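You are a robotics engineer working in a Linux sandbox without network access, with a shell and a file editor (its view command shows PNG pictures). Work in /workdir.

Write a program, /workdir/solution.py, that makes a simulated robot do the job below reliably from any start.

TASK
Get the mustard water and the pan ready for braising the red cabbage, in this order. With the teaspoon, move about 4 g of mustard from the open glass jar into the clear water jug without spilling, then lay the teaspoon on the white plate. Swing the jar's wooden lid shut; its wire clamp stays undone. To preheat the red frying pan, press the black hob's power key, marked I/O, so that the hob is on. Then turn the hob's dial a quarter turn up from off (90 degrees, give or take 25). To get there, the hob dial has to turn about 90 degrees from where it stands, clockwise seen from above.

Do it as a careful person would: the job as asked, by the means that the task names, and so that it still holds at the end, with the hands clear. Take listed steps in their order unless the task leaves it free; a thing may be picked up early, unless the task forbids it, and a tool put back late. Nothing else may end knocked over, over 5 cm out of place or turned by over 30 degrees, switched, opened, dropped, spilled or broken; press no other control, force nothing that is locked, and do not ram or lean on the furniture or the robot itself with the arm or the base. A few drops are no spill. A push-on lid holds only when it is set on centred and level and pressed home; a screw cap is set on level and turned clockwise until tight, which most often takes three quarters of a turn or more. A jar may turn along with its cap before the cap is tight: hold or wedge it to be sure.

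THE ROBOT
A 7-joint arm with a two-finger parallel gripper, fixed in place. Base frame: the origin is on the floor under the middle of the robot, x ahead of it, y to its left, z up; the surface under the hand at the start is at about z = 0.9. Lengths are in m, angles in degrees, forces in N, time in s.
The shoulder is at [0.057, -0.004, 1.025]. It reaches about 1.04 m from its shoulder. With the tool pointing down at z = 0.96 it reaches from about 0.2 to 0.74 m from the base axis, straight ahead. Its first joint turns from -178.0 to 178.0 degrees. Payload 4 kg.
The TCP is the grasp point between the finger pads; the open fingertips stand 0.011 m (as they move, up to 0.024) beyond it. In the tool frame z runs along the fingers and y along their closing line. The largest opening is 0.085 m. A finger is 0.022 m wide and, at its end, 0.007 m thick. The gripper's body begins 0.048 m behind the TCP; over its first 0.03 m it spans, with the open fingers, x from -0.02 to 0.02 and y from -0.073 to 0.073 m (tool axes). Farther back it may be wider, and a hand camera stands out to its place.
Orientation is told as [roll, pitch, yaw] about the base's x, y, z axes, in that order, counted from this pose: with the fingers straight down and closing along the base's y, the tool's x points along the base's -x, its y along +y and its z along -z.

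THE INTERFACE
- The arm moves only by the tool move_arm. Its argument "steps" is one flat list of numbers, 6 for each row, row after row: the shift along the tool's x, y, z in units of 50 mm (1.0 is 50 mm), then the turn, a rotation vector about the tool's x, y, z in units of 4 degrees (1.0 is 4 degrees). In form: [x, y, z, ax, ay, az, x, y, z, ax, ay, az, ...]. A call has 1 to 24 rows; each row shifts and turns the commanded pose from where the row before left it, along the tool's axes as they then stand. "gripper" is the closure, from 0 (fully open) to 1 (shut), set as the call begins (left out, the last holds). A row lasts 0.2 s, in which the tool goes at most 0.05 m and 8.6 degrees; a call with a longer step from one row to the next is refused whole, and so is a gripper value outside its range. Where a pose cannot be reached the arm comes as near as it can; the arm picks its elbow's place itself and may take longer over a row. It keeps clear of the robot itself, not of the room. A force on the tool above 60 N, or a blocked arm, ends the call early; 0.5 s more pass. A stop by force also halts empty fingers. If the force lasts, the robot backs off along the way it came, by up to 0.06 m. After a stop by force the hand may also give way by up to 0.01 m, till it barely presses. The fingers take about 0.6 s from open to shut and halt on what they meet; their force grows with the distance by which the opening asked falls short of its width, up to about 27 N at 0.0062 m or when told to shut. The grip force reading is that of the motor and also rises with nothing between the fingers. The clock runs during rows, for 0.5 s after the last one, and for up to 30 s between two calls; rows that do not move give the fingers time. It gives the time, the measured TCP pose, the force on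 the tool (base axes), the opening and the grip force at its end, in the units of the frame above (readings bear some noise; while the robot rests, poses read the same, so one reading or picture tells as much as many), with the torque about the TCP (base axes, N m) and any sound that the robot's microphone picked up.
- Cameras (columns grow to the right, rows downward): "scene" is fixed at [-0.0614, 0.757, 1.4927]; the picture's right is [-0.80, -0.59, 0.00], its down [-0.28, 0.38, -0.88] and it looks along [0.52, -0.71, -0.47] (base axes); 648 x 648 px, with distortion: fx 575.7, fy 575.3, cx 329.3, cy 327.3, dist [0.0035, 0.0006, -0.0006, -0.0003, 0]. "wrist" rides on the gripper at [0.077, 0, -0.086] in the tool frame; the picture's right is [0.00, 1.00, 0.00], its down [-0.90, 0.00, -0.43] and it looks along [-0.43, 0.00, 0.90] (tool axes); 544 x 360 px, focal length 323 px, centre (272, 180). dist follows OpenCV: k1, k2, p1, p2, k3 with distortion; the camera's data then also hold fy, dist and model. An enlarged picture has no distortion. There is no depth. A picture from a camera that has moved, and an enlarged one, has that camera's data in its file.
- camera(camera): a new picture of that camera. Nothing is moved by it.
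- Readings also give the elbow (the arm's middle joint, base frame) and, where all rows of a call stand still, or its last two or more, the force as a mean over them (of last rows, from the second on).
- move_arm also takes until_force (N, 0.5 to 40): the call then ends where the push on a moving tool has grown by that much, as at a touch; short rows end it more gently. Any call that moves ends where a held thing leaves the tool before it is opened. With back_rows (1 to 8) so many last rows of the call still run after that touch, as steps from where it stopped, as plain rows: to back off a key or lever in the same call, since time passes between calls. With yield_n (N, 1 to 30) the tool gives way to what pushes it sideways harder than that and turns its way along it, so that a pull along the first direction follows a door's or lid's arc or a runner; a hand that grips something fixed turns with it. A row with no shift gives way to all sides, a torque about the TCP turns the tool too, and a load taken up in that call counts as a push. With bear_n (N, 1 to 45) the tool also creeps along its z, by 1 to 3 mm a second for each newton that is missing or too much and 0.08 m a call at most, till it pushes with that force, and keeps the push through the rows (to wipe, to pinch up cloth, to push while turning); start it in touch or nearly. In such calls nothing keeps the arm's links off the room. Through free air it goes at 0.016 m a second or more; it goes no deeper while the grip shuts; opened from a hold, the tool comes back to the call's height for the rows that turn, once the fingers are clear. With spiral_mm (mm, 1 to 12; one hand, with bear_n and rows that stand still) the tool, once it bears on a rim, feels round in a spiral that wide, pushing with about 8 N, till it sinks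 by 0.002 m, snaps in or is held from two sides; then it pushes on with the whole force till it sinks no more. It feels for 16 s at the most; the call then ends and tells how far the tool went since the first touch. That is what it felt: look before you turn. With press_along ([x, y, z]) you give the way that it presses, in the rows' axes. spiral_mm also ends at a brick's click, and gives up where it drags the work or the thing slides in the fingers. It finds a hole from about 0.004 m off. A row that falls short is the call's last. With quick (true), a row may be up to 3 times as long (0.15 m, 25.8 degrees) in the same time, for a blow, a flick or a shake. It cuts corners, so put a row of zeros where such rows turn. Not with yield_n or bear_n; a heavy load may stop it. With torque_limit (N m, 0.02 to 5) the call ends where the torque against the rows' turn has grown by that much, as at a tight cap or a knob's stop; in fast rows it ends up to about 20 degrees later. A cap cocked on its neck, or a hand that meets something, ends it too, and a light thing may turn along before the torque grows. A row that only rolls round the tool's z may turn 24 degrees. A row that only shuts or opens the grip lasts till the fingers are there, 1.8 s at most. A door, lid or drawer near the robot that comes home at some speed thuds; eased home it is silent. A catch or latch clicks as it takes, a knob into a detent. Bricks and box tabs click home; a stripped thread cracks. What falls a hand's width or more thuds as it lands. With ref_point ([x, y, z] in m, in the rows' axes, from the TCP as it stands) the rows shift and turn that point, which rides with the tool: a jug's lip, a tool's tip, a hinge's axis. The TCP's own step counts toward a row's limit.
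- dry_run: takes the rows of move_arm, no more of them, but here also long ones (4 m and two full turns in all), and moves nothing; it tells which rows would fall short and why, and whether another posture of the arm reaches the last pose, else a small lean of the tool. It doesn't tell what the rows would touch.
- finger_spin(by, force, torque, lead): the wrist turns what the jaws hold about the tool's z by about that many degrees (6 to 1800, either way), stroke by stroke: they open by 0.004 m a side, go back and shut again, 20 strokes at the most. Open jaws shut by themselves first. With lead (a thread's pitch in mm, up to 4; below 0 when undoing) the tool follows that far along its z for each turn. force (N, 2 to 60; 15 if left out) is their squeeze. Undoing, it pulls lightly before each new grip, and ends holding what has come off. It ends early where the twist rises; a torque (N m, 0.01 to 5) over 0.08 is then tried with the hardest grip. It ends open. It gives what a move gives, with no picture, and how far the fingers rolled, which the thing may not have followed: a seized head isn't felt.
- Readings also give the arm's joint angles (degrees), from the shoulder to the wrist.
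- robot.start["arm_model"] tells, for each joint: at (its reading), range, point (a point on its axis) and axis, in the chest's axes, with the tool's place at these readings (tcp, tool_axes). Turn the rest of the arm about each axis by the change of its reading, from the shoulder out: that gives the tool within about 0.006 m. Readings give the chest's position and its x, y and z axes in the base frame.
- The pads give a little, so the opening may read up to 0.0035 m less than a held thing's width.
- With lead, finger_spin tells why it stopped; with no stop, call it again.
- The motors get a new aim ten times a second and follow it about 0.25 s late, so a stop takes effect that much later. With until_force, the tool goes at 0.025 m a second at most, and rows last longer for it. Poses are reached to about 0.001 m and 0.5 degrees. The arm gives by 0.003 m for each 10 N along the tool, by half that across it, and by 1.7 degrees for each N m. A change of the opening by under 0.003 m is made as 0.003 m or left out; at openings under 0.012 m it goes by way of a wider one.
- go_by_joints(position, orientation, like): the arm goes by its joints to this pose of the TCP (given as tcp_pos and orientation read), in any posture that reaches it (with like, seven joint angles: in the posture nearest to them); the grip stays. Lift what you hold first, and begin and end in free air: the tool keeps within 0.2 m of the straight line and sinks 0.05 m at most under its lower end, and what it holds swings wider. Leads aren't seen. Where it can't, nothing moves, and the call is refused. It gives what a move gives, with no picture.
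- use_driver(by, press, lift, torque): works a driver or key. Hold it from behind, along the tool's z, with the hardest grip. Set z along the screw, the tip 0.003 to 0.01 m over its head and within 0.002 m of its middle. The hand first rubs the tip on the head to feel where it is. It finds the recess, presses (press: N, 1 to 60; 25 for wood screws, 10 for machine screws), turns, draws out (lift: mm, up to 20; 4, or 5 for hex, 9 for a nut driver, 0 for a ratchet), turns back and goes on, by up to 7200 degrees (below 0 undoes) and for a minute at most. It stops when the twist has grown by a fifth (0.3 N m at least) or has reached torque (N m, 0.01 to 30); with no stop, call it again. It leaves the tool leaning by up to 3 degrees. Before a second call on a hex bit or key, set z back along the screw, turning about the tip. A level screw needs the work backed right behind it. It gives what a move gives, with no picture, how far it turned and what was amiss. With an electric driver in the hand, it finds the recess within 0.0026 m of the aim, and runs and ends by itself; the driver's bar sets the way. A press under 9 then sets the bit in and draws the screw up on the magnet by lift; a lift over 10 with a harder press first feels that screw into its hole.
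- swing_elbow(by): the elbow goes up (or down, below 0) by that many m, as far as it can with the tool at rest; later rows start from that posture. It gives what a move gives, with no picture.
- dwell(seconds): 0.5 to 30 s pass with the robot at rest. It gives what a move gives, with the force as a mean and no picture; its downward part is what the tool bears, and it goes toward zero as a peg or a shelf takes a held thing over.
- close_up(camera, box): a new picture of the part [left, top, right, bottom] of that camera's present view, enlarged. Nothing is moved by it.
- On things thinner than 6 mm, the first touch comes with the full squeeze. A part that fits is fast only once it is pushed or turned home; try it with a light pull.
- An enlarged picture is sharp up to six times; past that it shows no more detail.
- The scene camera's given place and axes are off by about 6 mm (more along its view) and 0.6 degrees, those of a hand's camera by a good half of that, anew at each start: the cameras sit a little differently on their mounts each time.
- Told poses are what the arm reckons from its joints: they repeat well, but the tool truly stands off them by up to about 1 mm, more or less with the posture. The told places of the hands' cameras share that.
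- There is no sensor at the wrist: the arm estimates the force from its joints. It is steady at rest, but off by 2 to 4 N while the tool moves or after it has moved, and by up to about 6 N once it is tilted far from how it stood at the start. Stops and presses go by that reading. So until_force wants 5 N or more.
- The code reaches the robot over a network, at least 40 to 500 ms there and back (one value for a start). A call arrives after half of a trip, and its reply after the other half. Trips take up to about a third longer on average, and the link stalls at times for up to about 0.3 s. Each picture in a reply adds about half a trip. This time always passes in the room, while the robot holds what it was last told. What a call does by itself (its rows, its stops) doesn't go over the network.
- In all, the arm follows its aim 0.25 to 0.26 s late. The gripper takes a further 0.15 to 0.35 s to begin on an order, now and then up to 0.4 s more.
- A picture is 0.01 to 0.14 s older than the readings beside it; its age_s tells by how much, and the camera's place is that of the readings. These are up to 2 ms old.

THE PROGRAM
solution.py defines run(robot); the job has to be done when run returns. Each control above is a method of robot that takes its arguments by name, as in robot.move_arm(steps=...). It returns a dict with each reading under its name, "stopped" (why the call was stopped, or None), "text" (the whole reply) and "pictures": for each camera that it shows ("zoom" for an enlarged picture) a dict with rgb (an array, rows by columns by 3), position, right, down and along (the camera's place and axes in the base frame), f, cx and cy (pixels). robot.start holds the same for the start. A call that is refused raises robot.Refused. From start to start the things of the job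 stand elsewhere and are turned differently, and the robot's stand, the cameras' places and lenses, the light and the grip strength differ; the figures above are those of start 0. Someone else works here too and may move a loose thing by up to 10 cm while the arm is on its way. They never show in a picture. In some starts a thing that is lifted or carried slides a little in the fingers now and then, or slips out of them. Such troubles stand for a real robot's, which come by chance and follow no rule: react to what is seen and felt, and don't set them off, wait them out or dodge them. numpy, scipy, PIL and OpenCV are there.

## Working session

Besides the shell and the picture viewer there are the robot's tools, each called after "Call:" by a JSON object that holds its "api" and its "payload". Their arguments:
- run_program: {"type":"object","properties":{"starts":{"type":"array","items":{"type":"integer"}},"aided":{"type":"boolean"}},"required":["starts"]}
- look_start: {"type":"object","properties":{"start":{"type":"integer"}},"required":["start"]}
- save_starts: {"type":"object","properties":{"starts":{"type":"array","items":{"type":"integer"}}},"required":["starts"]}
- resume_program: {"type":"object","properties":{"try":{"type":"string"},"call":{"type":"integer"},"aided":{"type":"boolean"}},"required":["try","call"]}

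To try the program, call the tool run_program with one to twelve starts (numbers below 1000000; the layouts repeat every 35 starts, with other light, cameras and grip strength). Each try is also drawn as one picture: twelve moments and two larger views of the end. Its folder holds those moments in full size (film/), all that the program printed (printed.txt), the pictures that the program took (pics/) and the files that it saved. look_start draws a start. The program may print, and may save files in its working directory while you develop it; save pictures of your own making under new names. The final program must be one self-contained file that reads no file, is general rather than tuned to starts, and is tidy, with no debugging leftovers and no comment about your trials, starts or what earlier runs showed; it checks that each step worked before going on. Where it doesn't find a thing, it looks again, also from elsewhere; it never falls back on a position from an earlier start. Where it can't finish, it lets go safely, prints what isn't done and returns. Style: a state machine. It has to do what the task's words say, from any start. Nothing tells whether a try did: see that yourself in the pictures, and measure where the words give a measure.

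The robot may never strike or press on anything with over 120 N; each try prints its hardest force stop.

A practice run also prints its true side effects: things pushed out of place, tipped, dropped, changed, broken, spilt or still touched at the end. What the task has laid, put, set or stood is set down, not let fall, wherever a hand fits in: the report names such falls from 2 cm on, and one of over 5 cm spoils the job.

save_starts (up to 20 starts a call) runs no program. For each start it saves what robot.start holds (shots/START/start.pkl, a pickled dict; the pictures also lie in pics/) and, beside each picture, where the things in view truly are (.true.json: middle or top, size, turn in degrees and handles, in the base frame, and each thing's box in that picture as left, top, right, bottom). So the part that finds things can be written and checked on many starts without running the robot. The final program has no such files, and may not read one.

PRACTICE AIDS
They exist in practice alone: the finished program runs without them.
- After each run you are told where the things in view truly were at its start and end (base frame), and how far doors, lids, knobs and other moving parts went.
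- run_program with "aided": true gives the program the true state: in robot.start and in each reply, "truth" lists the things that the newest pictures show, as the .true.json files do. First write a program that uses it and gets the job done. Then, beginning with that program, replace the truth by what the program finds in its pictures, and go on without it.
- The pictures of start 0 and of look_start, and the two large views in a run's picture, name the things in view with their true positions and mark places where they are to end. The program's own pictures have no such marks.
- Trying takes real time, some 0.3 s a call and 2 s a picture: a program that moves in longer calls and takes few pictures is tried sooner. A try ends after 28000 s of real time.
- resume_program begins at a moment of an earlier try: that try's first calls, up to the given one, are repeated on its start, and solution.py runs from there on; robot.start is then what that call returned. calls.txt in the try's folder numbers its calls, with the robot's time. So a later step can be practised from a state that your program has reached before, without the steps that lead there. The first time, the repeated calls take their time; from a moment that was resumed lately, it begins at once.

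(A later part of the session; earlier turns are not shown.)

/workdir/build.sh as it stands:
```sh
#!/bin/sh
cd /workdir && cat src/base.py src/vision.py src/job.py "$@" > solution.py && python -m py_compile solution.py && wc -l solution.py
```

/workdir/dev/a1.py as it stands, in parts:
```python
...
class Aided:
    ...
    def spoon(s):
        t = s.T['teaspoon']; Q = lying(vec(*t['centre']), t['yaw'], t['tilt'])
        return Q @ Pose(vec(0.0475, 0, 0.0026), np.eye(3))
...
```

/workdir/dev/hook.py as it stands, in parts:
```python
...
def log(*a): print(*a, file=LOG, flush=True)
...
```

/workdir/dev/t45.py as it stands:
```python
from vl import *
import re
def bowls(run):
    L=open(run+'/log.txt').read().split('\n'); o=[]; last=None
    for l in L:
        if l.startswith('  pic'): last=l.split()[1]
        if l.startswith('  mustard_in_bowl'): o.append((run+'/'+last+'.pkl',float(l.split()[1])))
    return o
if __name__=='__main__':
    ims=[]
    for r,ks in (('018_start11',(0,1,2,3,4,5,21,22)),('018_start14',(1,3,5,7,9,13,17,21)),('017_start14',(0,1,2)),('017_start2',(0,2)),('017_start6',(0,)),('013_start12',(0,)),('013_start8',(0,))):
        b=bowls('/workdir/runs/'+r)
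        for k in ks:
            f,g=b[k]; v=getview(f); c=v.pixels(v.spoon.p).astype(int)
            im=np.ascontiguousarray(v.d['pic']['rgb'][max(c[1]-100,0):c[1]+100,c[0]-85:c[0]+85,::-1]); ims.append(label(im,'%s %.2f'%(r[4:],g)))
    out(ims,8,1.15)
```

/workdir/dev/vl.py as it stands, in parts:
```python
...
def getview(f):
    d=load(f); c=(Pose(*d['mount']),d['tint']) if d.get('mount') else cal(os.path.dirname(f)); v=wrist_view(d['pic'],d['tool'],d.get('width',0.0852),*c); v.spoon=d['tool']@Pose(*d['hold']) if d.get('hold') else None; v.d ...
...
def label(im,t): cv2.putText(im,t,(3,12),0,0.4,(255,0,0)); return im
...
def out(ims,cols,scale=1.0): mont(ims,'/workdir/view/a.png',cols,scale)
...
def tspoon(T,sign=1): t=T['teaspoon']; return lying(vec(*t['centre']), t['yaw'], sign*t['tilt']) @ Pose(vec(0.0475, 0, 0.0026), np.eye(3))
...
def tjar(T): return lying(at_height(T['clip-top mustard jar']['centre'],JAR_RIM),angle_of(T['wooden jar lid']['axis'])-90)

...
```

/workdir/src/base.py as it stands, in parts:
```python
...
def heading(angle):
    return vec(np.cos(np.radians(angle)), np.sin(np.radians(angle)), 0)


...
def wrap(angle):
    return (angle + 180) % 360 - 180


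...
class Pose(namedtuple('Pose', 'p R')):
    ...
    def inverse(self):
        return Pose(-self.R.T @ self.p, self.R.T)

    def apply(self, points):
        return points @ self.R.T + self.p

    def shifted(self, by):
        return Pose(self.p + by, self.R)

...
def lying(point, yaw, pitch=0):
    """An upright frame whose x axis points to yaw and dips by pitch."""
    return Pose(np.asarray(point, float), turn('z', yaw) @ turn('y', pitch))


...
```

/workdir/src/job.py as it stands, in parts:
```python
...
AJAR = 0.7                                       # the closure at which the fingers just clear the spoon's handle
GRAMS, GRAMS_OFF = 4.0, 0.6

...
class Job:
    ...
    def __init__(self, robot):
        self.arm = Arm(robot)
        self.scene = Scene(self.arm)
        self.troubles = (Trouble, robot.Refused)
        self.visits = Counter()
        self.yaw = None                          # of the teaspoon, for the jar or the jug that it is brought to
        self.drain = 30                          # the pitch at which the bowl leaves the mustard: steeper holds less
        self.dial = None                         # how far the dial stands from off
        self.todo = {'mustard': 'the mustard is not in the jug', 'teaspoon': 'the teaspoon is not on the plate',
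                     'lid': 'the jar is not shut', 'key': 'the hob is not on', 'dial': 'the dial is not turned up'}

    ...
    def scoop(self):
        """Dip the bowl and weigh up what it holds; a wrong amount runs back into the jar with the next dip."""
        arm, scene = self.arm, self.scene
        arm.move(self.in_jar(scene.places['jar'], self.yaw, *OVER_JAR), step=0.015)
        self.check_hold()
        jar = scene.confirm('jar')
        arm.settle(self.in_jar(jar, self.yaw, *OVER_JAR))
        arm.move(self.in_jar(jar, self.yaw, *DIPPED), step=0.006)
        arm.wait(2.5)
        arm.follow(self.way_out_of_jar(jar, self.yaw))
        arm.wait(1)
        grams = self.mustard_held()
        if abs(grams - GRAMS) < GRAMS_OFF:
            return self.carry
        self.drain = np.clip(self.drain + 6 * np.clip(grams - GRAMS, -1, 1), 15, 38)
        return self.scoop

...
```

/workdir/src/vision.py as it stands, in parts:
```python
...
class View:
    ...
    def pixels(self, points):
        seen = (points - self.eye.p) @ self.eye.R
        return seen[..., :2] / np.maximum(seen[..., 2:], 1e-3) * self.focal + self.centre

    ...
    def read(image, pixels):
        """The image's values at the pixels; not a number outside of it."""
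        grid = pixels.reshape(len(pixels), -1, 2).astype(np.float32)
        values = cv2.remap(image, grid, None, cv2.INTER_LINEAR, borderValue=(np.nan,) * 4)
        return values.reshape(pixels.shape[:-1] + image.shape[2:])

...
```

Call:
{"api": "run_program", "payload": {"starts": [0,1,2,4,5,6], "aided": true}}

```text
start 0: the program ran to its end; ended at 293 s after 139 calls; force stops 0; side effects: none; picture: runs/021_start0/film.png
truly, at the start (base frame, m): teaspoon middle [0.26, 0.294, 0.907], turned -101.0 degrees; clip-top mustard jar middle [0.65, 0.351, 0.957], turned -76.0 degrees; water jug middle [0.329, 0.067, 0.972], turned -115.0 degrees; side plate middle [0.344, -0.195, 0.91], turned 3.0 degrees; wooden jar lid middle [0.67, 0.272, 1.022], turned to 125.0 degrees (shut 0.0, open 125.0); hob power key middle [0.587, -0.145, 0.952], slid to -0.0 (shut 0.0, open 0.002); hob dial middle [0.587, -0.335, 0.965], turned to 0.0 degrees (shut 0.0, open 235.0); red frying pan middle [0.746, -0.339, 0.995], turned -108.0 degrees; linen drawer middle [0.406, -0.327, 0.768], slid to 0.0 (shut 0.0, open 0.34); glass hob middle [0.735, -0.25, 0.926], turned -90.0 degrees
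truly, at the end (base frame, m): teaspoon middle [0.345, -0.195, 0.913], turned 60.0 degrees; clip-top mustard jar middle [0.65, 0.351, 0.957], turned -76.0 degrees; water jug middle [0.329, 0.067, 0.972], turned -115.0 degrees; side plate middle [0.344, -0.195, 0.91], turned 3.0 degrees; wooden jar lid middle [0.65, 0.35, 1.022], turned to -0.0 degrees (shut 0.0, open 125.0); hob power key middle [0.587, -0.145, 0.952], slid to -0.0 (shut 0.0, open 0.002); hob dial middle [0.587, -0.335, 0.965], turned to 89.7 degrees (shut 0.0, open 235.0); red frying pan middle [0.746, -0.339, 0.995], turned -108.0 degrees; glass hob middle [0.735, -0.25, 0.926], turned -90.0 degrees; silicone turner middle [0.647, -0.015, 0.908], turned 180.0 degrees; linen drawer middle [0.406, -0.327, 0.768], slid to 0.0 (shut 0.0, open 0.34); red cabbage shred middle [0.913, -0.009, 0.954], turned -123.0 degrees
truly, parts that move: wooden jar lid turns from 0 (shut) to 125 (open) degrees: 125 at the start, -0 to 125 on the way, -0 at the end; hob power key slides from 0 (shut) to 2 (open) mm: -0 at the start, -0 to 0.9 on the way, -0 at the end; hob dial turns from 0 (shut) to 235 (open) degrees: 0 at the start, 0 to 89.7 on the way, 89.7 at the end; linen drawer slides from 0 (shut) to 340 (open) mm: 0 at the start, 0 to 0 on the way, 0 at the end; wire clamp lever turns from 0 (shut) to 155 (open) degrees: 155 at the start, 153.4 to 155 on the way, 153.4 at the end; wire clamp loop turns from 0 (shut) to 235 (open) degrees: 235 at the start, 235 to 235 on the way, 235 at the end; wire clamp bow slides from 0 (shut) to 9 (open) mm: -0 at the start, -0 to -0 on the way, -0 at the end; utensil drawer slides from 0 (shut) to 340 (open) mm: 0 at the start, 0 to 0 on the way, 0 at the end
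All done.

start 1: the program ran to its end; ended at 357 s after 199 calls; force stops 0; side effects: none; picture: runs/021_start1/film.png
truly, at the start (base frame, m): teaspoon middle [0.329, 0.429, 0.907], turned 22.0 degrees; clip-top mustard jar middle [0.65, 0.351, 0.957], turned -76.0 degrees; water jug middle [0.32, 0.128, 0.972], turned -171.0 degrees; side plate middle [0.38, -0.205, 0.91], turned -172.0 degrees; wooden jar lid middle [0.67, 0.272, 1.022], turned to 125.0 degrees (shut 0.0, open 125.0); hob power key middle [0.587, -0.145, 0.952], slid to -0.0 (shut 0.0, open 0.002); hob dial middle [0.587, -0.335, 0.965], turned to 0.0 degrees (shut 0.0, open 235.0); heap of mustard middle [0.595, 0.294, 0.927]
truly, at the end (base frame, m): teaspoon middle [0.379, -0.205, 0.913], turned 60.0 degrees; clip-top mustard jar middle [0.65, 0.35, 0.957], turned -76.0 degrees; water jug middle [0.32, 0.128, 0.972], turned -171.0 degrees; side plate middle [0.38, -0.205, 0.91], turned -172.0 degrees; wooden jar lid middle [0.65, 0.349, 1.021], turned to -0.0 degrees (shut 0.0, open 125.0); hob power key middle [0.587, -0.145, 0.952], slid to -0.0 (shut 0.0, open 0.002); hob dial middle [0.587, -0.335, 0.965], turned to 90.3 degrees (shut 0.0, open 235.0); red frying pan middle [0.746, -0.339, 0.995], turned -108.0 degrees; glass hob middle [0.735, -0.25, 0.926], turned -90.0 degrees; silicone turner middle [0.647, -0.015, 0.908], turned 180.0 degrees; red cabbage shred middle [0.913, -0.009, 0.954], turned -123.0 degrees
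truly, parts that move: wooden jar lid turns from 0 (shut) to 125 (open) degrees: 125 at the start, -0 to 125 on the way, -0 at the end; hob power key slides from 0 (shut) to 2 (open) mm: -0 at the start, -0 to 1 on the way, -0 at the end; hob dial turns from 0 (shut) to 235 (open) degrees: 0 at the start, 0 to 90.3 on the way, 90.3 at the end; wire clamp lever turns from 0 (shut) to 155 (open) degrees: 155 at the start, 151.8 to 155 on the way, 151.8 at the end; wire clamp loop turns from 0 (shut) to 235 (open) degrees: 235 at the start, 235 to 235 on the way, 235 at the end; wire clamp bow slides from 0 (shut) to 9 (open) mm: -0 at the start, -0 to -0 on the way, -0 at the end
turn_spoon: the arm did not get there: stopped in row 13: the held thing left the tool; the commanded pose is now the measured one
reach_jar: the arm did not get there: stopped in row 6: the held thing left the tool; the commanded pose is now the measured one
All done.

start 2: the program ran to its end; ended at 242 s after 134 calls; force stops 0; side effects: none; picture: runs/021_start2/film.png
truly, at the start (base frame, m): teaspoon middle [0.296, 0.474, 0.907], turned -48.0 degrees; clip-top mustard jar middle [0.65, 0.351, 0.957], turned -76.0 degrees; water jug middle [0.316, 0.108, 0.972], turned -161.0 degrees; side plate middle [0.348, -0.113, 0.91], turned -91.0 degrees; wooden jar lid middle [0.67, 0.272, 1.022], turned to 125.0 degrees (shut 0.0, open 125.0); hob power key middle [0.587, -0.145, 0.952], slid to -0.0 (shut 0.0, open 0.002); hob dial middle [0.587, -0.335, 0.965], turned to 0.0 degrees (shut 0.0, open 235.0); silicone turner middle [0.647, -0.015, 0.908], turned 180.0 degrees; heap of mustard middle [0.595, 0.294, 0.927]
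truly, at the end (base frame, m): teaspoon middle [0.347, -0.112, 0.913], turned 70.0 degrees; clip-top mustard jar middle [0.65, 0.35, 0.957], turned -75.0 degrees; water jug middle [0.316, 0.108, 0.972], turned -161.0 degrees; side plate middle [0.348, -0.113, 0.91], turned -91.0 degrees; wooden jar lid middle [0.65, 0.349, 1.021], turned to -0.0 degrees (shut 0.0, open 125.0); hob power key middle [0.587, -0.145, 0.952], slid to -0.0 (shut 0.0, open 0.002); hob dial middle [0.587, -0.335, 0.965], turned to 90.1 degrees (shut 0.0, open 235.0); red frying pan middle [0.746, -0.339, 0.995], turned -108.0 degrees; glass hob middle [0.735, -0.25, 0.926], turned -90.0 degrees; silicone turner middle [0.647, -0.015, 0.908], turned 180.0 degrees; red cabbage shred middle [0.913, -0.009, 0.954], turned -123.0 degrees
truly, parts that move: wooden jar lid turns from 0 (shut) to 125 (open) degrees: 125 at the start, -0 to 125 on the way, -0 at the end; hob power key slides from 0 (shut) to 2 (open) mm: -0 at the start, -0 to 1 on the way, -0 at the end; hob dial turns from 0 (shut) to 235 (open) degrees: 0 at the start, 0 to 90.1 on the way, 90.1 at the end; wire clamp lever turns from 0 (shut) to 155 (open) degrees: 155 at the start, 153.6 to 155 on the way, 153.6 at the end; wire clamp loop turns from 0 (shut) to 235 (open) degrees: 235 at the start, 235 to 235 on the way, 235 at the end; wire clamp bow slides from 0 (shut) to 9 (open) mm: -0 at the start, -0 to -0 on the way, -0 at the end
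All done.

start 4: the program ran to its end; ended at 228 s after 130 calls; force stops 0; side effects: none; picture: runs/021_start4/film.png
truly, at the start (base frame, m): teaspoon middle [0.372, 0.604, 0.907], turned 148.0 degrees; clip-top mustard jar middle [0.65, 0.401, 0.957], turned -76.0 degrees; water jug middle [0.378, 0.202, 0.972], turned 1.0 degrees; side plate middle [0.4, -0.192, 0.91], turned -25.0 degrees; wooden jar lid middle [0.67, 0.322, 1.022], turned to 125.0 degrees (shut 0.0, open 125.0); hob power key middle [0.587, -0.095, 0.952], slid to -0.0 (shut 0.0, open 0.002); hob dial middle [0.587, -0.285, 0.965], turned to 0.0 degrees (shut 0.0, open 235.0); silicone turner middle [0.648, 0.035, 0.908], turned 180.0 degrees
truly, at the end (base frame, m): teaspoon middle [0.401, -0.191, 0.913], turned 70.0 degrees; clip-top mustard jar middle [0.65, 0.401, 0.957], turned -77.0 degrees; water jug middle [0.378, 0.202, 0.972], turned 1.0 degrees; side plate middle [0.4, -0.192, 0.91], turned -25.0 degrees; wooden jar lid middle [0.651, 0.4, 1.021], turned to -0.0 degrees (shut 0.0, open 125.0); hob power key middle [0.587, -0.095, 0.952], slid to -0.0 (shut 0.0, open 0.002); hob dial middle [0.587, -0.285, 0.965], turned to 90.2 degrees (shut 0.0, open 235.0); red frying pan middle [0.746, -0.289, 0.995], turned -108.0 degrees; glass hob middle [0.735, -0.2, 0.926], turned -90.0 degrees; silicone turner middle [0.648, 0.035, 0.908], turned 180.0 degrees
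truly, parts that move: wooden jar lid turns from 0 (shut) to 125 (open) degrees: 125 at the start, -0 to 125 on the way, -0 at the end; hob power key slides from 0 (shut) to 2 (open) mm: -0 at the start, -0 to 1 on the way, -0 at the end; hob dial turns from 0 (shut) to 235 (open) degrees: 0 at the start, 0 to 90.2 on the way, 90.2 at the end; wire clamp lever turns from 0 (shut) to 155 (open) degrees: 155 at the start, 154 to 155 on the way, 154 at the end; wire clamp loop turns from 0 (shut) to 235 (open) degrees: 235 at the start, 235 to 235 on the way, 235 at the end; wire clamp bow slides from 0 (shut) to 9 (open) mm: -0 at the start, -0 to -0 on the way, -0 at the end
All done.

start 5: the program ran to its end; ended at 251 s after 140 calls; force stops 0; side effects: none; picture: runs/021_start5/film.png
truly, at the start (base frame, m): teaspoon middle [0.416, 0.401, 0.907], turned -95.0 degrees; clip-top mustard jar middle [0.7, 0.351, 0.957], turned -76.0 degrees; water jug middle [0.352, 0.007, 0.972], turned 100.0 degrees; side plate middle [0.439, -0.278, 0.91], turned -144.0 degrees; wooden jar lid middle [0.72, 0.272, 1.022], turned to 125.0 degrees (shut 0.0, open 125.0); hob power key middle [0.637, -0.145, 0.952], slid to -0.0 (shut 0.0, open 0.002); hob dial middle [0.637, -0.335, 0.965], turned to 0.0 degrees (shut 0.0, open 235.0)
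truly, at the end (base frame, m): teaspoon middle [0.438, -0.275, 0.913], turned 61.0 degrees; clip-top mustard jar middle [0.7, 0.351, 0.957], turned -76.0 degrees; water jug middle [0.352, 0.007, 0.972], turned 100.0 degrees; side plate middle [0.439, -0.278, 0.91], turned -144.0 degrees; wooden jar lid middle [0.7, 0.35, 1.022], turned to -0.0 degrees (shut 0.0, open 125.0); hob power key middle [0.637, -0.145, 0.952], slid to -0.0 (shut 0.0, open 0.002); hob dial middle [0.637, -0.335, 0.965], turned to 89.6 degrees (shut 0.0, open 235.0); red frying pan middle [0.796, -0.339, 0.995], turned -108.0 degrees; glass hob middle [0.785, -0.25, 0.926], turned -90.0 degrees; silicone turner middle [0.697, -0.015, 0.908], turned -180.0 degrees
truly, parts that move: wooden jar lid turns from 0 (shut) to 125 (open) degrees: 125 at the start, -0 to 125 on the way, -0 at the end; hob power key slides from 0 (shut) to 2 (open) mm: -0 at the start, -0 to 0.9 on the way, -0 at the end; hob dial turns from 0 (shut) to 235 (open) degrees: 0 at the start, 0 to 89.6 on the way, 89.6 at the end; wire clamp lever turns from 0 (shut) to 155 (open) degrees: 155 at the start, 153.2 to 155 on the way, 153.2 at the end; wire clamp bow slides from 0 (shut) to 9 (open) mm: -0 at the start, -0 to -0 on the way, -0 at the end; wire clamp loop turns from 0 (shut) to 235 (open) degrees: 235 at the start, 235 to 235 on the way, 235 at the end
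All done.

start 6: the program ran to its end; ended at 241 s after 129 calls; force stops 0; side effects: none; picture: runs/021_start6/film.png
truly, at the start (base frame, m): teaspoon middle [0.299, 0.5, 0.907], turned -66.0 degrees; clip-top mustard jar middle [0.65, 0.401, 0.957], turned -76.0 degrees; water jug middle [0.318, 0.043, 0.972], turned -23.0 degrees; side plate middle [0.364, -0.321, 0.91], turned 33.0 degrees; wooden jar lid middle [0.67, 0.322, 1.022], turned to 125.0 degrees (shut 0.0, open 125.0); hob power key middle [0.587, -0.095, 0.952], slid to -0.0 (shut 0.0, open 0.002); hob dial middle [0.587, -0.285, 0.965], turned to 0.0 degrees (shut 0.0, open 235.0); silicone turner middle [0.648, 0.035, 0.908], turned 180.0 degrees
truly, at the end (base frame, m): teaspoon middle [0.363, -0.321, 0.913], turned 41.0 degrees; clip-top mustard jar middle [0.65, 0.401, 0.957], turned -75.0 degrees; water jug middle [0.318, 0.043, 0.972], turned -23.0 degrees; side plate middle [0.364, -0.321, 0.91], turned 33.0 degrees; wooden jar lid middle [0.65, 0.4, 1.021], turned to -0.0 degrees (shut 0.0, open 125.0); hob power key middle [0.587, -0.095, 0.952], slid to -0.0 (shut 0.0, open 0.002); hob dial middle [0.587, -0.285, 0.965], turned to 90.2 degrees (shut 0.0, open 235.0); red frying pan middle [0.746, -0.289, 0.995], turned -108.0 degrees; glass hob middle [0.735, -0.2, 0.926], turned -90.0 degrees; silicone turner middle [0.648, 0.035, 0.908], turned 180.0 degrees; linen drawer middle [0.406, -0.277, 0.768], slid to 0.0 (shut 0.0, open 0.34)
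truly, parts that move: wooden jar lid turns from 0 (shut) to 125 (open) degrees: 125 at the start, -0 to 125 on the way, -0 at the end; hob power key slides from 0 (shut) to 2 (open) mm: -0 at the start, -0 to 0.9 on the way, -0 at the end; hob dial turns from 0 (shut) to 235 (open) degrees: 0 at the start, 0 to 90.3 on the way, 90.2 at the end; wire clamp lever turns from 0 (shut) to 155 (open) degrees: 155 at the start, 153.5 to 155 on the way, 153.5 at the end; wire clamp loop turns from 0 (shut) to 235 (open) degrees: 235 at the start, 235 to 235 on the way, 235 at the end; wire clamp bow slides from 0 (shut) to 9 (open) mm: -0 at the start, -0 to -0 on the way, -0 at the end; utensil drawer slides from 0 (shut) to 340 (open) mm: 0 at the start, 0 to 0 on the way, 0 at the end; cutlery drawer slides from 0 (shut) to 340 (open) mm: 0 at the start, 0 to 0 on the way, 0 at the end
All done.
```

```bash
cd /workdir && python dev/summ.py 021; grep -n "STATE\|TROUBLE\|spot_spoon\|fit_spoon" runs/021_start1/log.txt | cut -c1-140 | head -40
```

```text
021_start0 LTUTRSCPYyJjhKhDh 4.6 0.0 d-6 d90 corner -63..-62 joints 9
    s:spoon 0.48/3 s:jar 0.75/1 s:jug 0.57/3 s:plate 0.72/1 s:panel 0.79/1 f:jug 0.83/2 f:jar 0.41/1 open 0.67/1 f:spoon 0.36/1 f:held 0.49/2 f:shut 0.57/1 f:panel 0.61/1
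      REFUSED go_by_joints it found no way there; nothing moved
      REFUSED go_by_joints it found no way there; nothing moved
021_start1 LTU!TUTR!TUTRSSSCPYyJjhKhDh 2.1 4.8 4.4 0.0 d-6 d90 corner -64..-62 joints 8
    s:spoon 0.50/4 s:jar 0.68/1 s:jug 0.55/2 s:plate 0.73/2 s:panel 0.79/1 f:jug 0.69/2 f:jar 0.42/1 open 0.69/0 f:spoon 0.41/2 f:held 0.50/2 f:shut 0.54/1 f:panel 0.60/1
      TROUBLE turn_spoon Trouble('the arm did not get there: stopped in row 13: the held thing left the tool; the commanded pose is now the measur
      TROUBLE reach_jar Trouble('the arm did not get there: stopped in row 6: the held thing left the tool; the commanded pose is now the measured
021_start2 LTUTRSCPYyJjhKhDh 4.4 0.0 d-4 d90 corner -64..-63 joints 8
    s:spoon 0.52/1 s:jar 0.70/3 s:jug 0.58/1 s:plate 0.74/2 s:panel 0.78/1 f:jug 0.69/2 f:jar 0.46/1 open 0.69/0 f:spoon 0.41/1 f:held 0.56/2 f:shut 0.54/1 f:panel 0.58/1
      REFUSED go_by_joints it found no way there; nothing moved
021_start4 LTUTRSCPYyJjhKhDh 3.9 0.0 d-8 d90 corner -63..-62 joints 6
    s:spoon 0.53/3 s:jar 0.73/4 s:jug 0.58/1 s:plate 0.75/3 s:panel 0.79/2 f:jug 0.65/3 f:jar 0.44/1 open 0.65/1 f:spoon 0.44/1 f:held 0.50/2 f:shut 0.68/1 f:panel 0.61/1
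021_start5 LTUTRSSCPYyJjhKhDh 4.9 3.4 0.0 d-6 d88 corner -64..-54 joints 6
    s:spoon 0.51/4 s:jar 0.76/4 s:jug 0.53/2 s:plate 0.65/5 s:panel 0.78/3 f:jug 0.89/2 f:jar 0.37/2 open 0.62/1 f:spoon 0.43/2 f:held 0.48/3 f:shut 0.68/1 f:panel 0.62/1
021_start6 LTUTRSCPYyJjhKhDh 4.2 0.0 d-6 d96 corner -63..-62 joints 5
    s:spoon 0.49/4 s:jar 0.68/3 s:jug 0.46/1 s:plate 0.65/2 s:panel 0.81/1 f:jug 0.71/1 f:jar 0.32/1 open 0.63/0 f:spoon 0.44/1 f:held 0.51/2 f:shut 0.67/1 f:panel 0.53/0
1:STATE look_around t 0.0
18:  spot_spoon 0.58 [0.375  0.45   0.9096] 24.0 err [2.  3.2] 2.0  (4.7s)
33:STATE take_spoon t 43.3
36:  spot_spoon 0.64 [0.3741 0.4507 0.9096] 24.0 err [1.1 3.9] 2.0  (1.1s)
38:  fit_spoon 0.50 [0.3731 0.4477 0.9096] 21.8 err [0.  0.9] -0.2  (0.3s)
39:STATE turn_spoon t 46.6
42:  fit_spoon 0.67 [0.3733 0.4469 0.9096] 22.1 err [0.3 0.1] 0.1  (0.2s)
50:TROUBLE turn_spoon Trouble('the arm did not get there: stopped in row 13: the held thing left the tool; the commanded pose is now the mea
51:STATE recover t 64.3
55:STATE take_spoon t 70.6
58:  spot_spoon 0.57 [0.3297 0.4778 0.9096] 72.0 err [ 2.2 -0.4] -4.0  (1.2s)
60:  fit_spoon 0.41 [0.3278 0.4799 0.9096] 76.4 err [0.3 1.8] 0.4  (0.2s)
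61:STATE turn_spoon t 73.2
64:  fit_spoon 0.50 [0.3272 0.4785 0.9096] 75.7 err [-0.3  0.4] -0.3  (0.2s)
78:STATE take_spoon t 99.5
83:  spot_spoon 0.50 [0.2788 0.4717 0.9096] 132.0 err [1.4 4.1] -3.0  (1.0s)
85:  fit_spoon 0.46 [0.2781 0.469  0.9096] 134.0 err [0.7 1.4] -1.0  (0.2s)
88:  fit_spoon 0.50 [0.2775 0.4685 0.9096] 134.5 err [0.1 0.9] -0.5  (0.2s)
96:STATE reach_jar t 120.4
98:TROUBLE reach_jar Trouble('the arm did not get there: stopped in row 6: the held thing left the tool; the commanded pose is now the measu
99:STATE recover t 122.7
102:STATE take_spoon t 127.1
105:  spot_spoon 0.52 [0.2856 0.4616 0.9096] 138.0 err [-0.  3.] -2.0  (1.1s)
107:  fit_spoon 0.49 [0.2848 0.4601 0.9096] 139.8 err [-0.8  1.5] -0.2  (0.2s)
108:STATE turn_spoon t 130.9
111:  fit_spoon 0.53 [0.2851 0.459  0.9096] 140.5 err [-0.6  0.5] 0.5  (0.2s)
125:STATE take_spoon t 157.1
128:  spot_spoon 0.53 [0.2787 0.4714 0.9096] 132.0 err [0.7 3.2] -2.0  (1.2s)
130:  fit_spoon 0.47 [0.2782 0.4693 0.9096] 133.7 err [0.2 1.2] -0.3  (0.2s)
133:  fit_spoon 0.52 [0.2781 0.4683 0.9096] 134.0 err [0.1 0.2] 0.0  (0.2s)
141:STATE reach_jar t 175.8
148:STATE scoop t 182.9
162:STATE scoop t 199.6
176:STATE scoop t 216.8
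190:STATE carry t 234.0
197:STATE pour t 241.8
204:STATE lay_spoon t 253.9
223:STATE check_plate t 276.8
230:  fit_spoon 0.58 [ 0.4038 -0.1634  0.916 ] 60.1 err [1.  0.4] 0.1  (0.2s)
231:STATE shut_lid t 286.7
```

View /workdir/runs/021_start1/film.png

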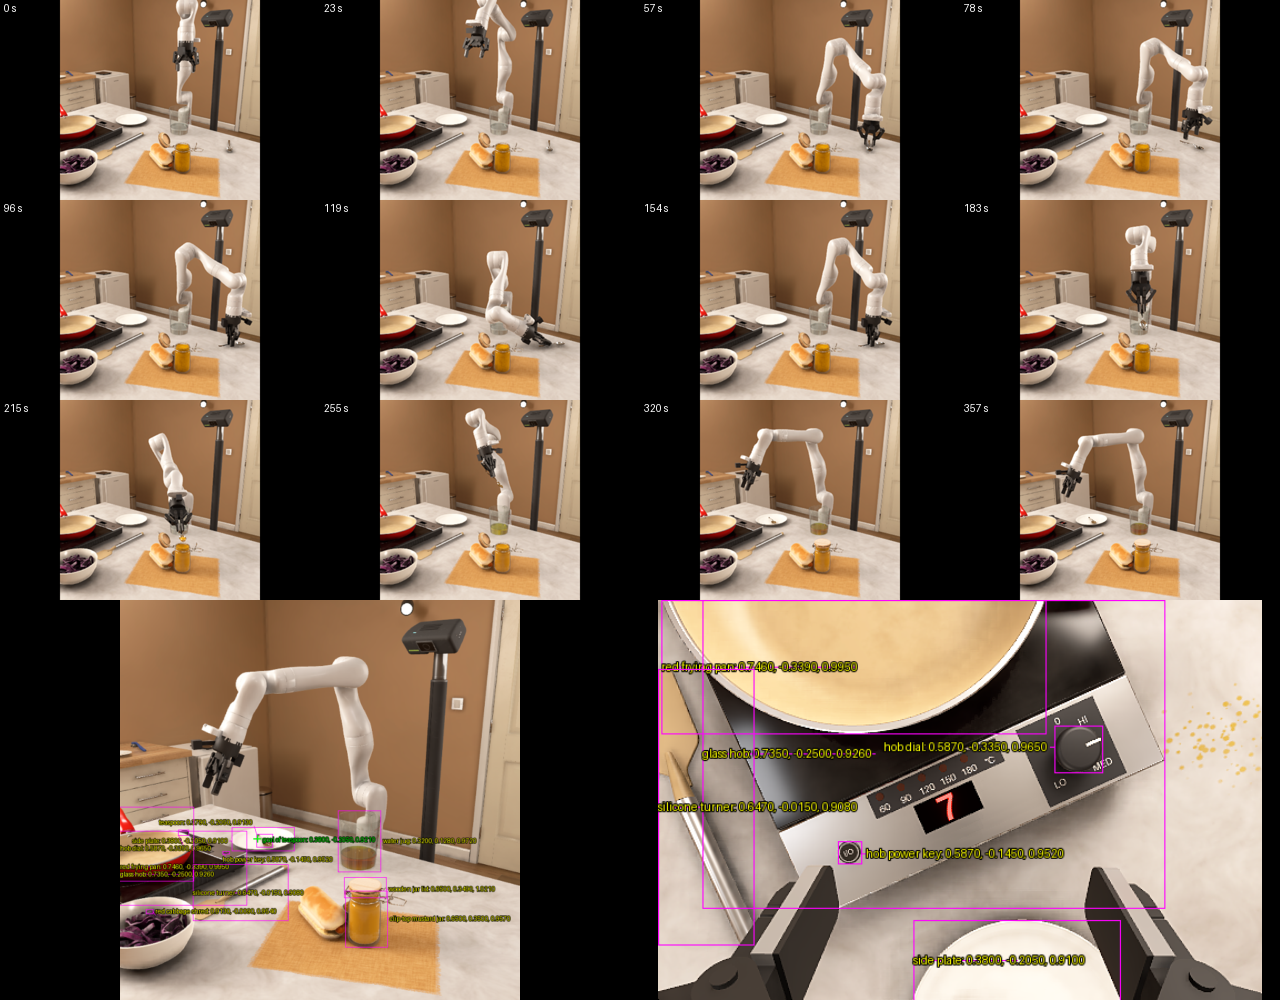

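```bash
cd /workdir/dev && cat > t49.py <<'EOF'
from t45 import *
ims=[]
for r in sorted(sum((glob.glob('/workdir/runs/%s*'%a) for a in sys.argv[1:]),[])):
    for k,(f,g) in enumerate(bowls(r)):
        if 'pour' in f: continue
        v=getview(f); c=v.pixels(v.spoon.p).astype(int)
        im=np.ascontiguousarray(v.d['pic']['rgb'][max(c[1]-100,0):c[1]+100,c[0]-85:c[0]+85,::-1]); ims.append(label(im,'%s %.2f'%(r[14:],g)))
        # true pose before the dip
        n=int(os.path.basename(f)[:2]); b=getview(glob.glob('%s/%02d_*.pkl'%(r,n-1))[0]); sp=tspoon(b.T); j=tjar(b.T); loc=lying(j.p,sp.yaw).inverse().apply(sp.p)*1000
        print(r[14:],'%.2f'%g,'true over jar',loc,'tilt',b.T['teaspoon']['tilt'],'rel yaw %.0f'%wrap(sp.yaw-j.yaw),'level tilt',v.T['teaspoon']['tilt'])
out(ims,9,0.9)
EOF
python t49.py 021; sed -n 148,175p ../runs/021_start1/log.txt | cut -c1-150
```

```text
021_start0 4.59 true over jar [ 0.09 -0.6  34.8 ] tilt 38 rel yaw 117 level tilt 2
021_start1 2.09 true over jar [ 0.75 -0.51 34.8 ] tilt 38 rel yaw 116 level tilt 2
021_start1 4.79 true over jar [-0.57 -1.35 35.8 ] tilt 38 rel yaw 117 level tilt 3
021_start1 4.36 true over jar [-1.15  0.06 35.13] tilt 39 rel yaw 117 level tilt 4
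021_start2 4.39 true over jar [ 0.09 -0.6  34.8 ] tilt 38 rel yaw 117 level tilt 2
021_start4 3.86 true over jar [-1.77  0.02 36.8 ] tilt 38 rel yaw 130 level tilt 3
021_start5 4.85 true over jar [-1.32  0.7  36.8 ] tilt 38 rel yaw 125 level tilt 6
021_start5 3.43 true over jar [-0.67 -0.06 37.8 ] tilt 38 rel yaw 125 level tilt 4
021_start6 4.22 true over jar [-0.6 -1.6 35.8] tilt 38 rel yaw 130 level tilt 1
STATE scoop t 182.9
    move t 185.4 [0.6102, 0.3166, 1.1071] q [31, 29, 8, 60, -11, 69, 17] w 0.0071 F [0.4, -0.8, 1.1]  
  pic 29_scoop 0.08
  fit_held_spoon 0.63 [0.6508 0.3513 1.048 ] 40.2 err [-0.1  0.2  0.2] 0.2 hold [27.   0.1 74.9] pitch 37.8 corner -63.1 (0.5s)
  pic 30_scoop 0.16
  fit_jar 0.75 [0.6502 0.3508 1.013 ] -75.5 err [ 0.2 -0.2] 0.0  (0.1s)
    move t 187.4 [0.6097, 0.3159, 1.107] q [31, 29, 8, 60, -11, 70, 17] w 0.0071 F [0.2, -1.1, 0.9]  
    move t 190.4 [0.6183, 0.3227, 1.0545] q [31, 34, 8, 58, -10, 70, 16] w 0.0071 F [0.7, -1.3, 1.6]  
    dwel t 193.5 [0.6183, 0.3226, 1.0548] q [31, 34, 8, 58, -10, 70, 16] w 0.0071 F [0.6, -1.3, 1.5]  
    move t 198.0 [0.5912, 0.2995, 1.0592] q [-24, 30, -63, 114, -42, -12, 67] w 0.0071 F [1.4, -2.8, 0.0]  
    dwel t 199.6 [0.5911, 0.2997, 1.059] q [-24, 30, -63, 114, -42, -12, 67] w 0.0071 F [1.4, -2.8, 0.0]  
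  pic 31_scoop 0.08
  fit_held_spoon 0.64 [0.6506 0.3516 1.0434] 40.9 err [0.7 1.4 0.5] -0.1 hold [26.5  0.  76. ] pitch 0.8 corner -63.7 (0.5s)
  mustard_in_bowl 2.0930838529821423
STATE scoop t 199.6
    move t 203.2 [0.6103, 0.3149, 1.1078] q [29, 28, 4, 61, -8, 68, 15] w 0.0071 F [0.4, -1.4, 0.2]  
  pic 32_scoop 0.08
  fit_held_spoon 0.50 [0.6507 0.3502 1.0488] 40.8 err [ 0.2  0.6 -0. ] -0.2 hold [26.8 -0.1 75.1] pitch 37.0 corner -63.2 (0.5s)
  pic 33_scoop 0.16
  fit_jar 0.74 [0.6502 0.3509 1.013 ] -75.5 err [ 0.2 -0.1] 0.0  (0.1s)
    move t 205.2 [0.61, 0.3166, 1.108] q [29, 29, 4, 59, -8, 70, 15] w 0.0071 F [0.5, -1.4, 0.0]  
    move t 208.2 [0.618, 0.3229, 1.0553] q [30, 35, 4, 57, -7, 71, 14] w 0.0071 F [0.1, -0.9, 0.6]  
    dwel t 211.3 [0.618, 0.3228, 1.0556] q [30, 35, 4, 57, -7, 71, 14] w 0.0071 F [0.1, -1.0, 0.9]  
    move t 215.2 [0.5921, 0.2992, 1.0601] q [-23, 29, -60, 114, -37, -11, 61] w 0.0071 F [1.0, -4.5, 0.2]  
    dwel t 216.8 [0.5919, 0.2993, 1.0599] q [-23, 29, -60, 114, -37, -11, 61] w 0.0071 F [1.1, -4.4, 0.2]  
  pic 34_scoop 0.08
  fit_held_spoon 0.70 [0.6515 0.3512 1.0439] 40.8 err [0.6 1.  0.8] -0.2 hold [26.3 -0.2 76.2] pitch 0.5 corner -63.8 (0.6s)
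  mustard_in_bowl 4.787440370151464
```

View /workdir/view/a.png

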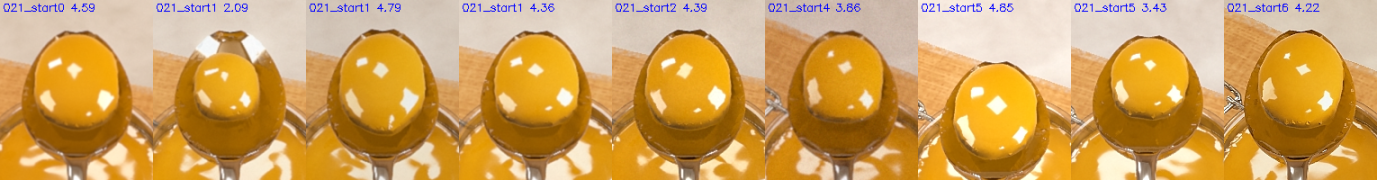

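```bash
cd /workdir && python - <<'EOF'
p='src/job.py'; s=open(p).read()
s=s.replace("GRAMS, GRAMS_OFF = 4.0, 0.6","GRAMS, GRAMS_OFF = 4.0, 0.5")
s=s.replace("self.drain = 30  ","self.drain = 31  ")
s=s.replace("np.clip(self.drain + 6 * np.clip(grams - GRAMS, -1, 1), 15, 38)","np.clip(self.drain + 4 * np.clip(grams - GRAMS, -1, 1), 15, 38)")
open(p,'w').write(s)
EOF
cat > dev/x_fault.py <<'EOF'

RNG = np.random.default_rng()
def corrupt(state, name):
    f = getattr(Job, state)
    @functools.wraps(f)
    def g(s):
        if (state, name) not in DEV:
            DEV[state, name] = 1; a = RNG.uniform(0, 360); s.scene.places[name] = s.scene.places[name].shifted(0.1 * heading(a)); log('MOVED-FAKE', name, 'by %.0f' % a); log('MOVED', name, 'fake %.0f' % a)
        return f(s)
    setattr(Job, state, g)
for _s, _n in ('reach_jar', 'jar'), ('carry', 'jug'), ('lay_spoon', 'plate'), ('press_key', 'hob'), ('turn_dial', 'hob'), ('take_spoon', 'teaspoon'), ('shut_lid', 'jar'): corrupt(_s, _n)
EOF
./build.sh dev/hook.py dev/x_fault.py
```

```text
1469 solution.py
```

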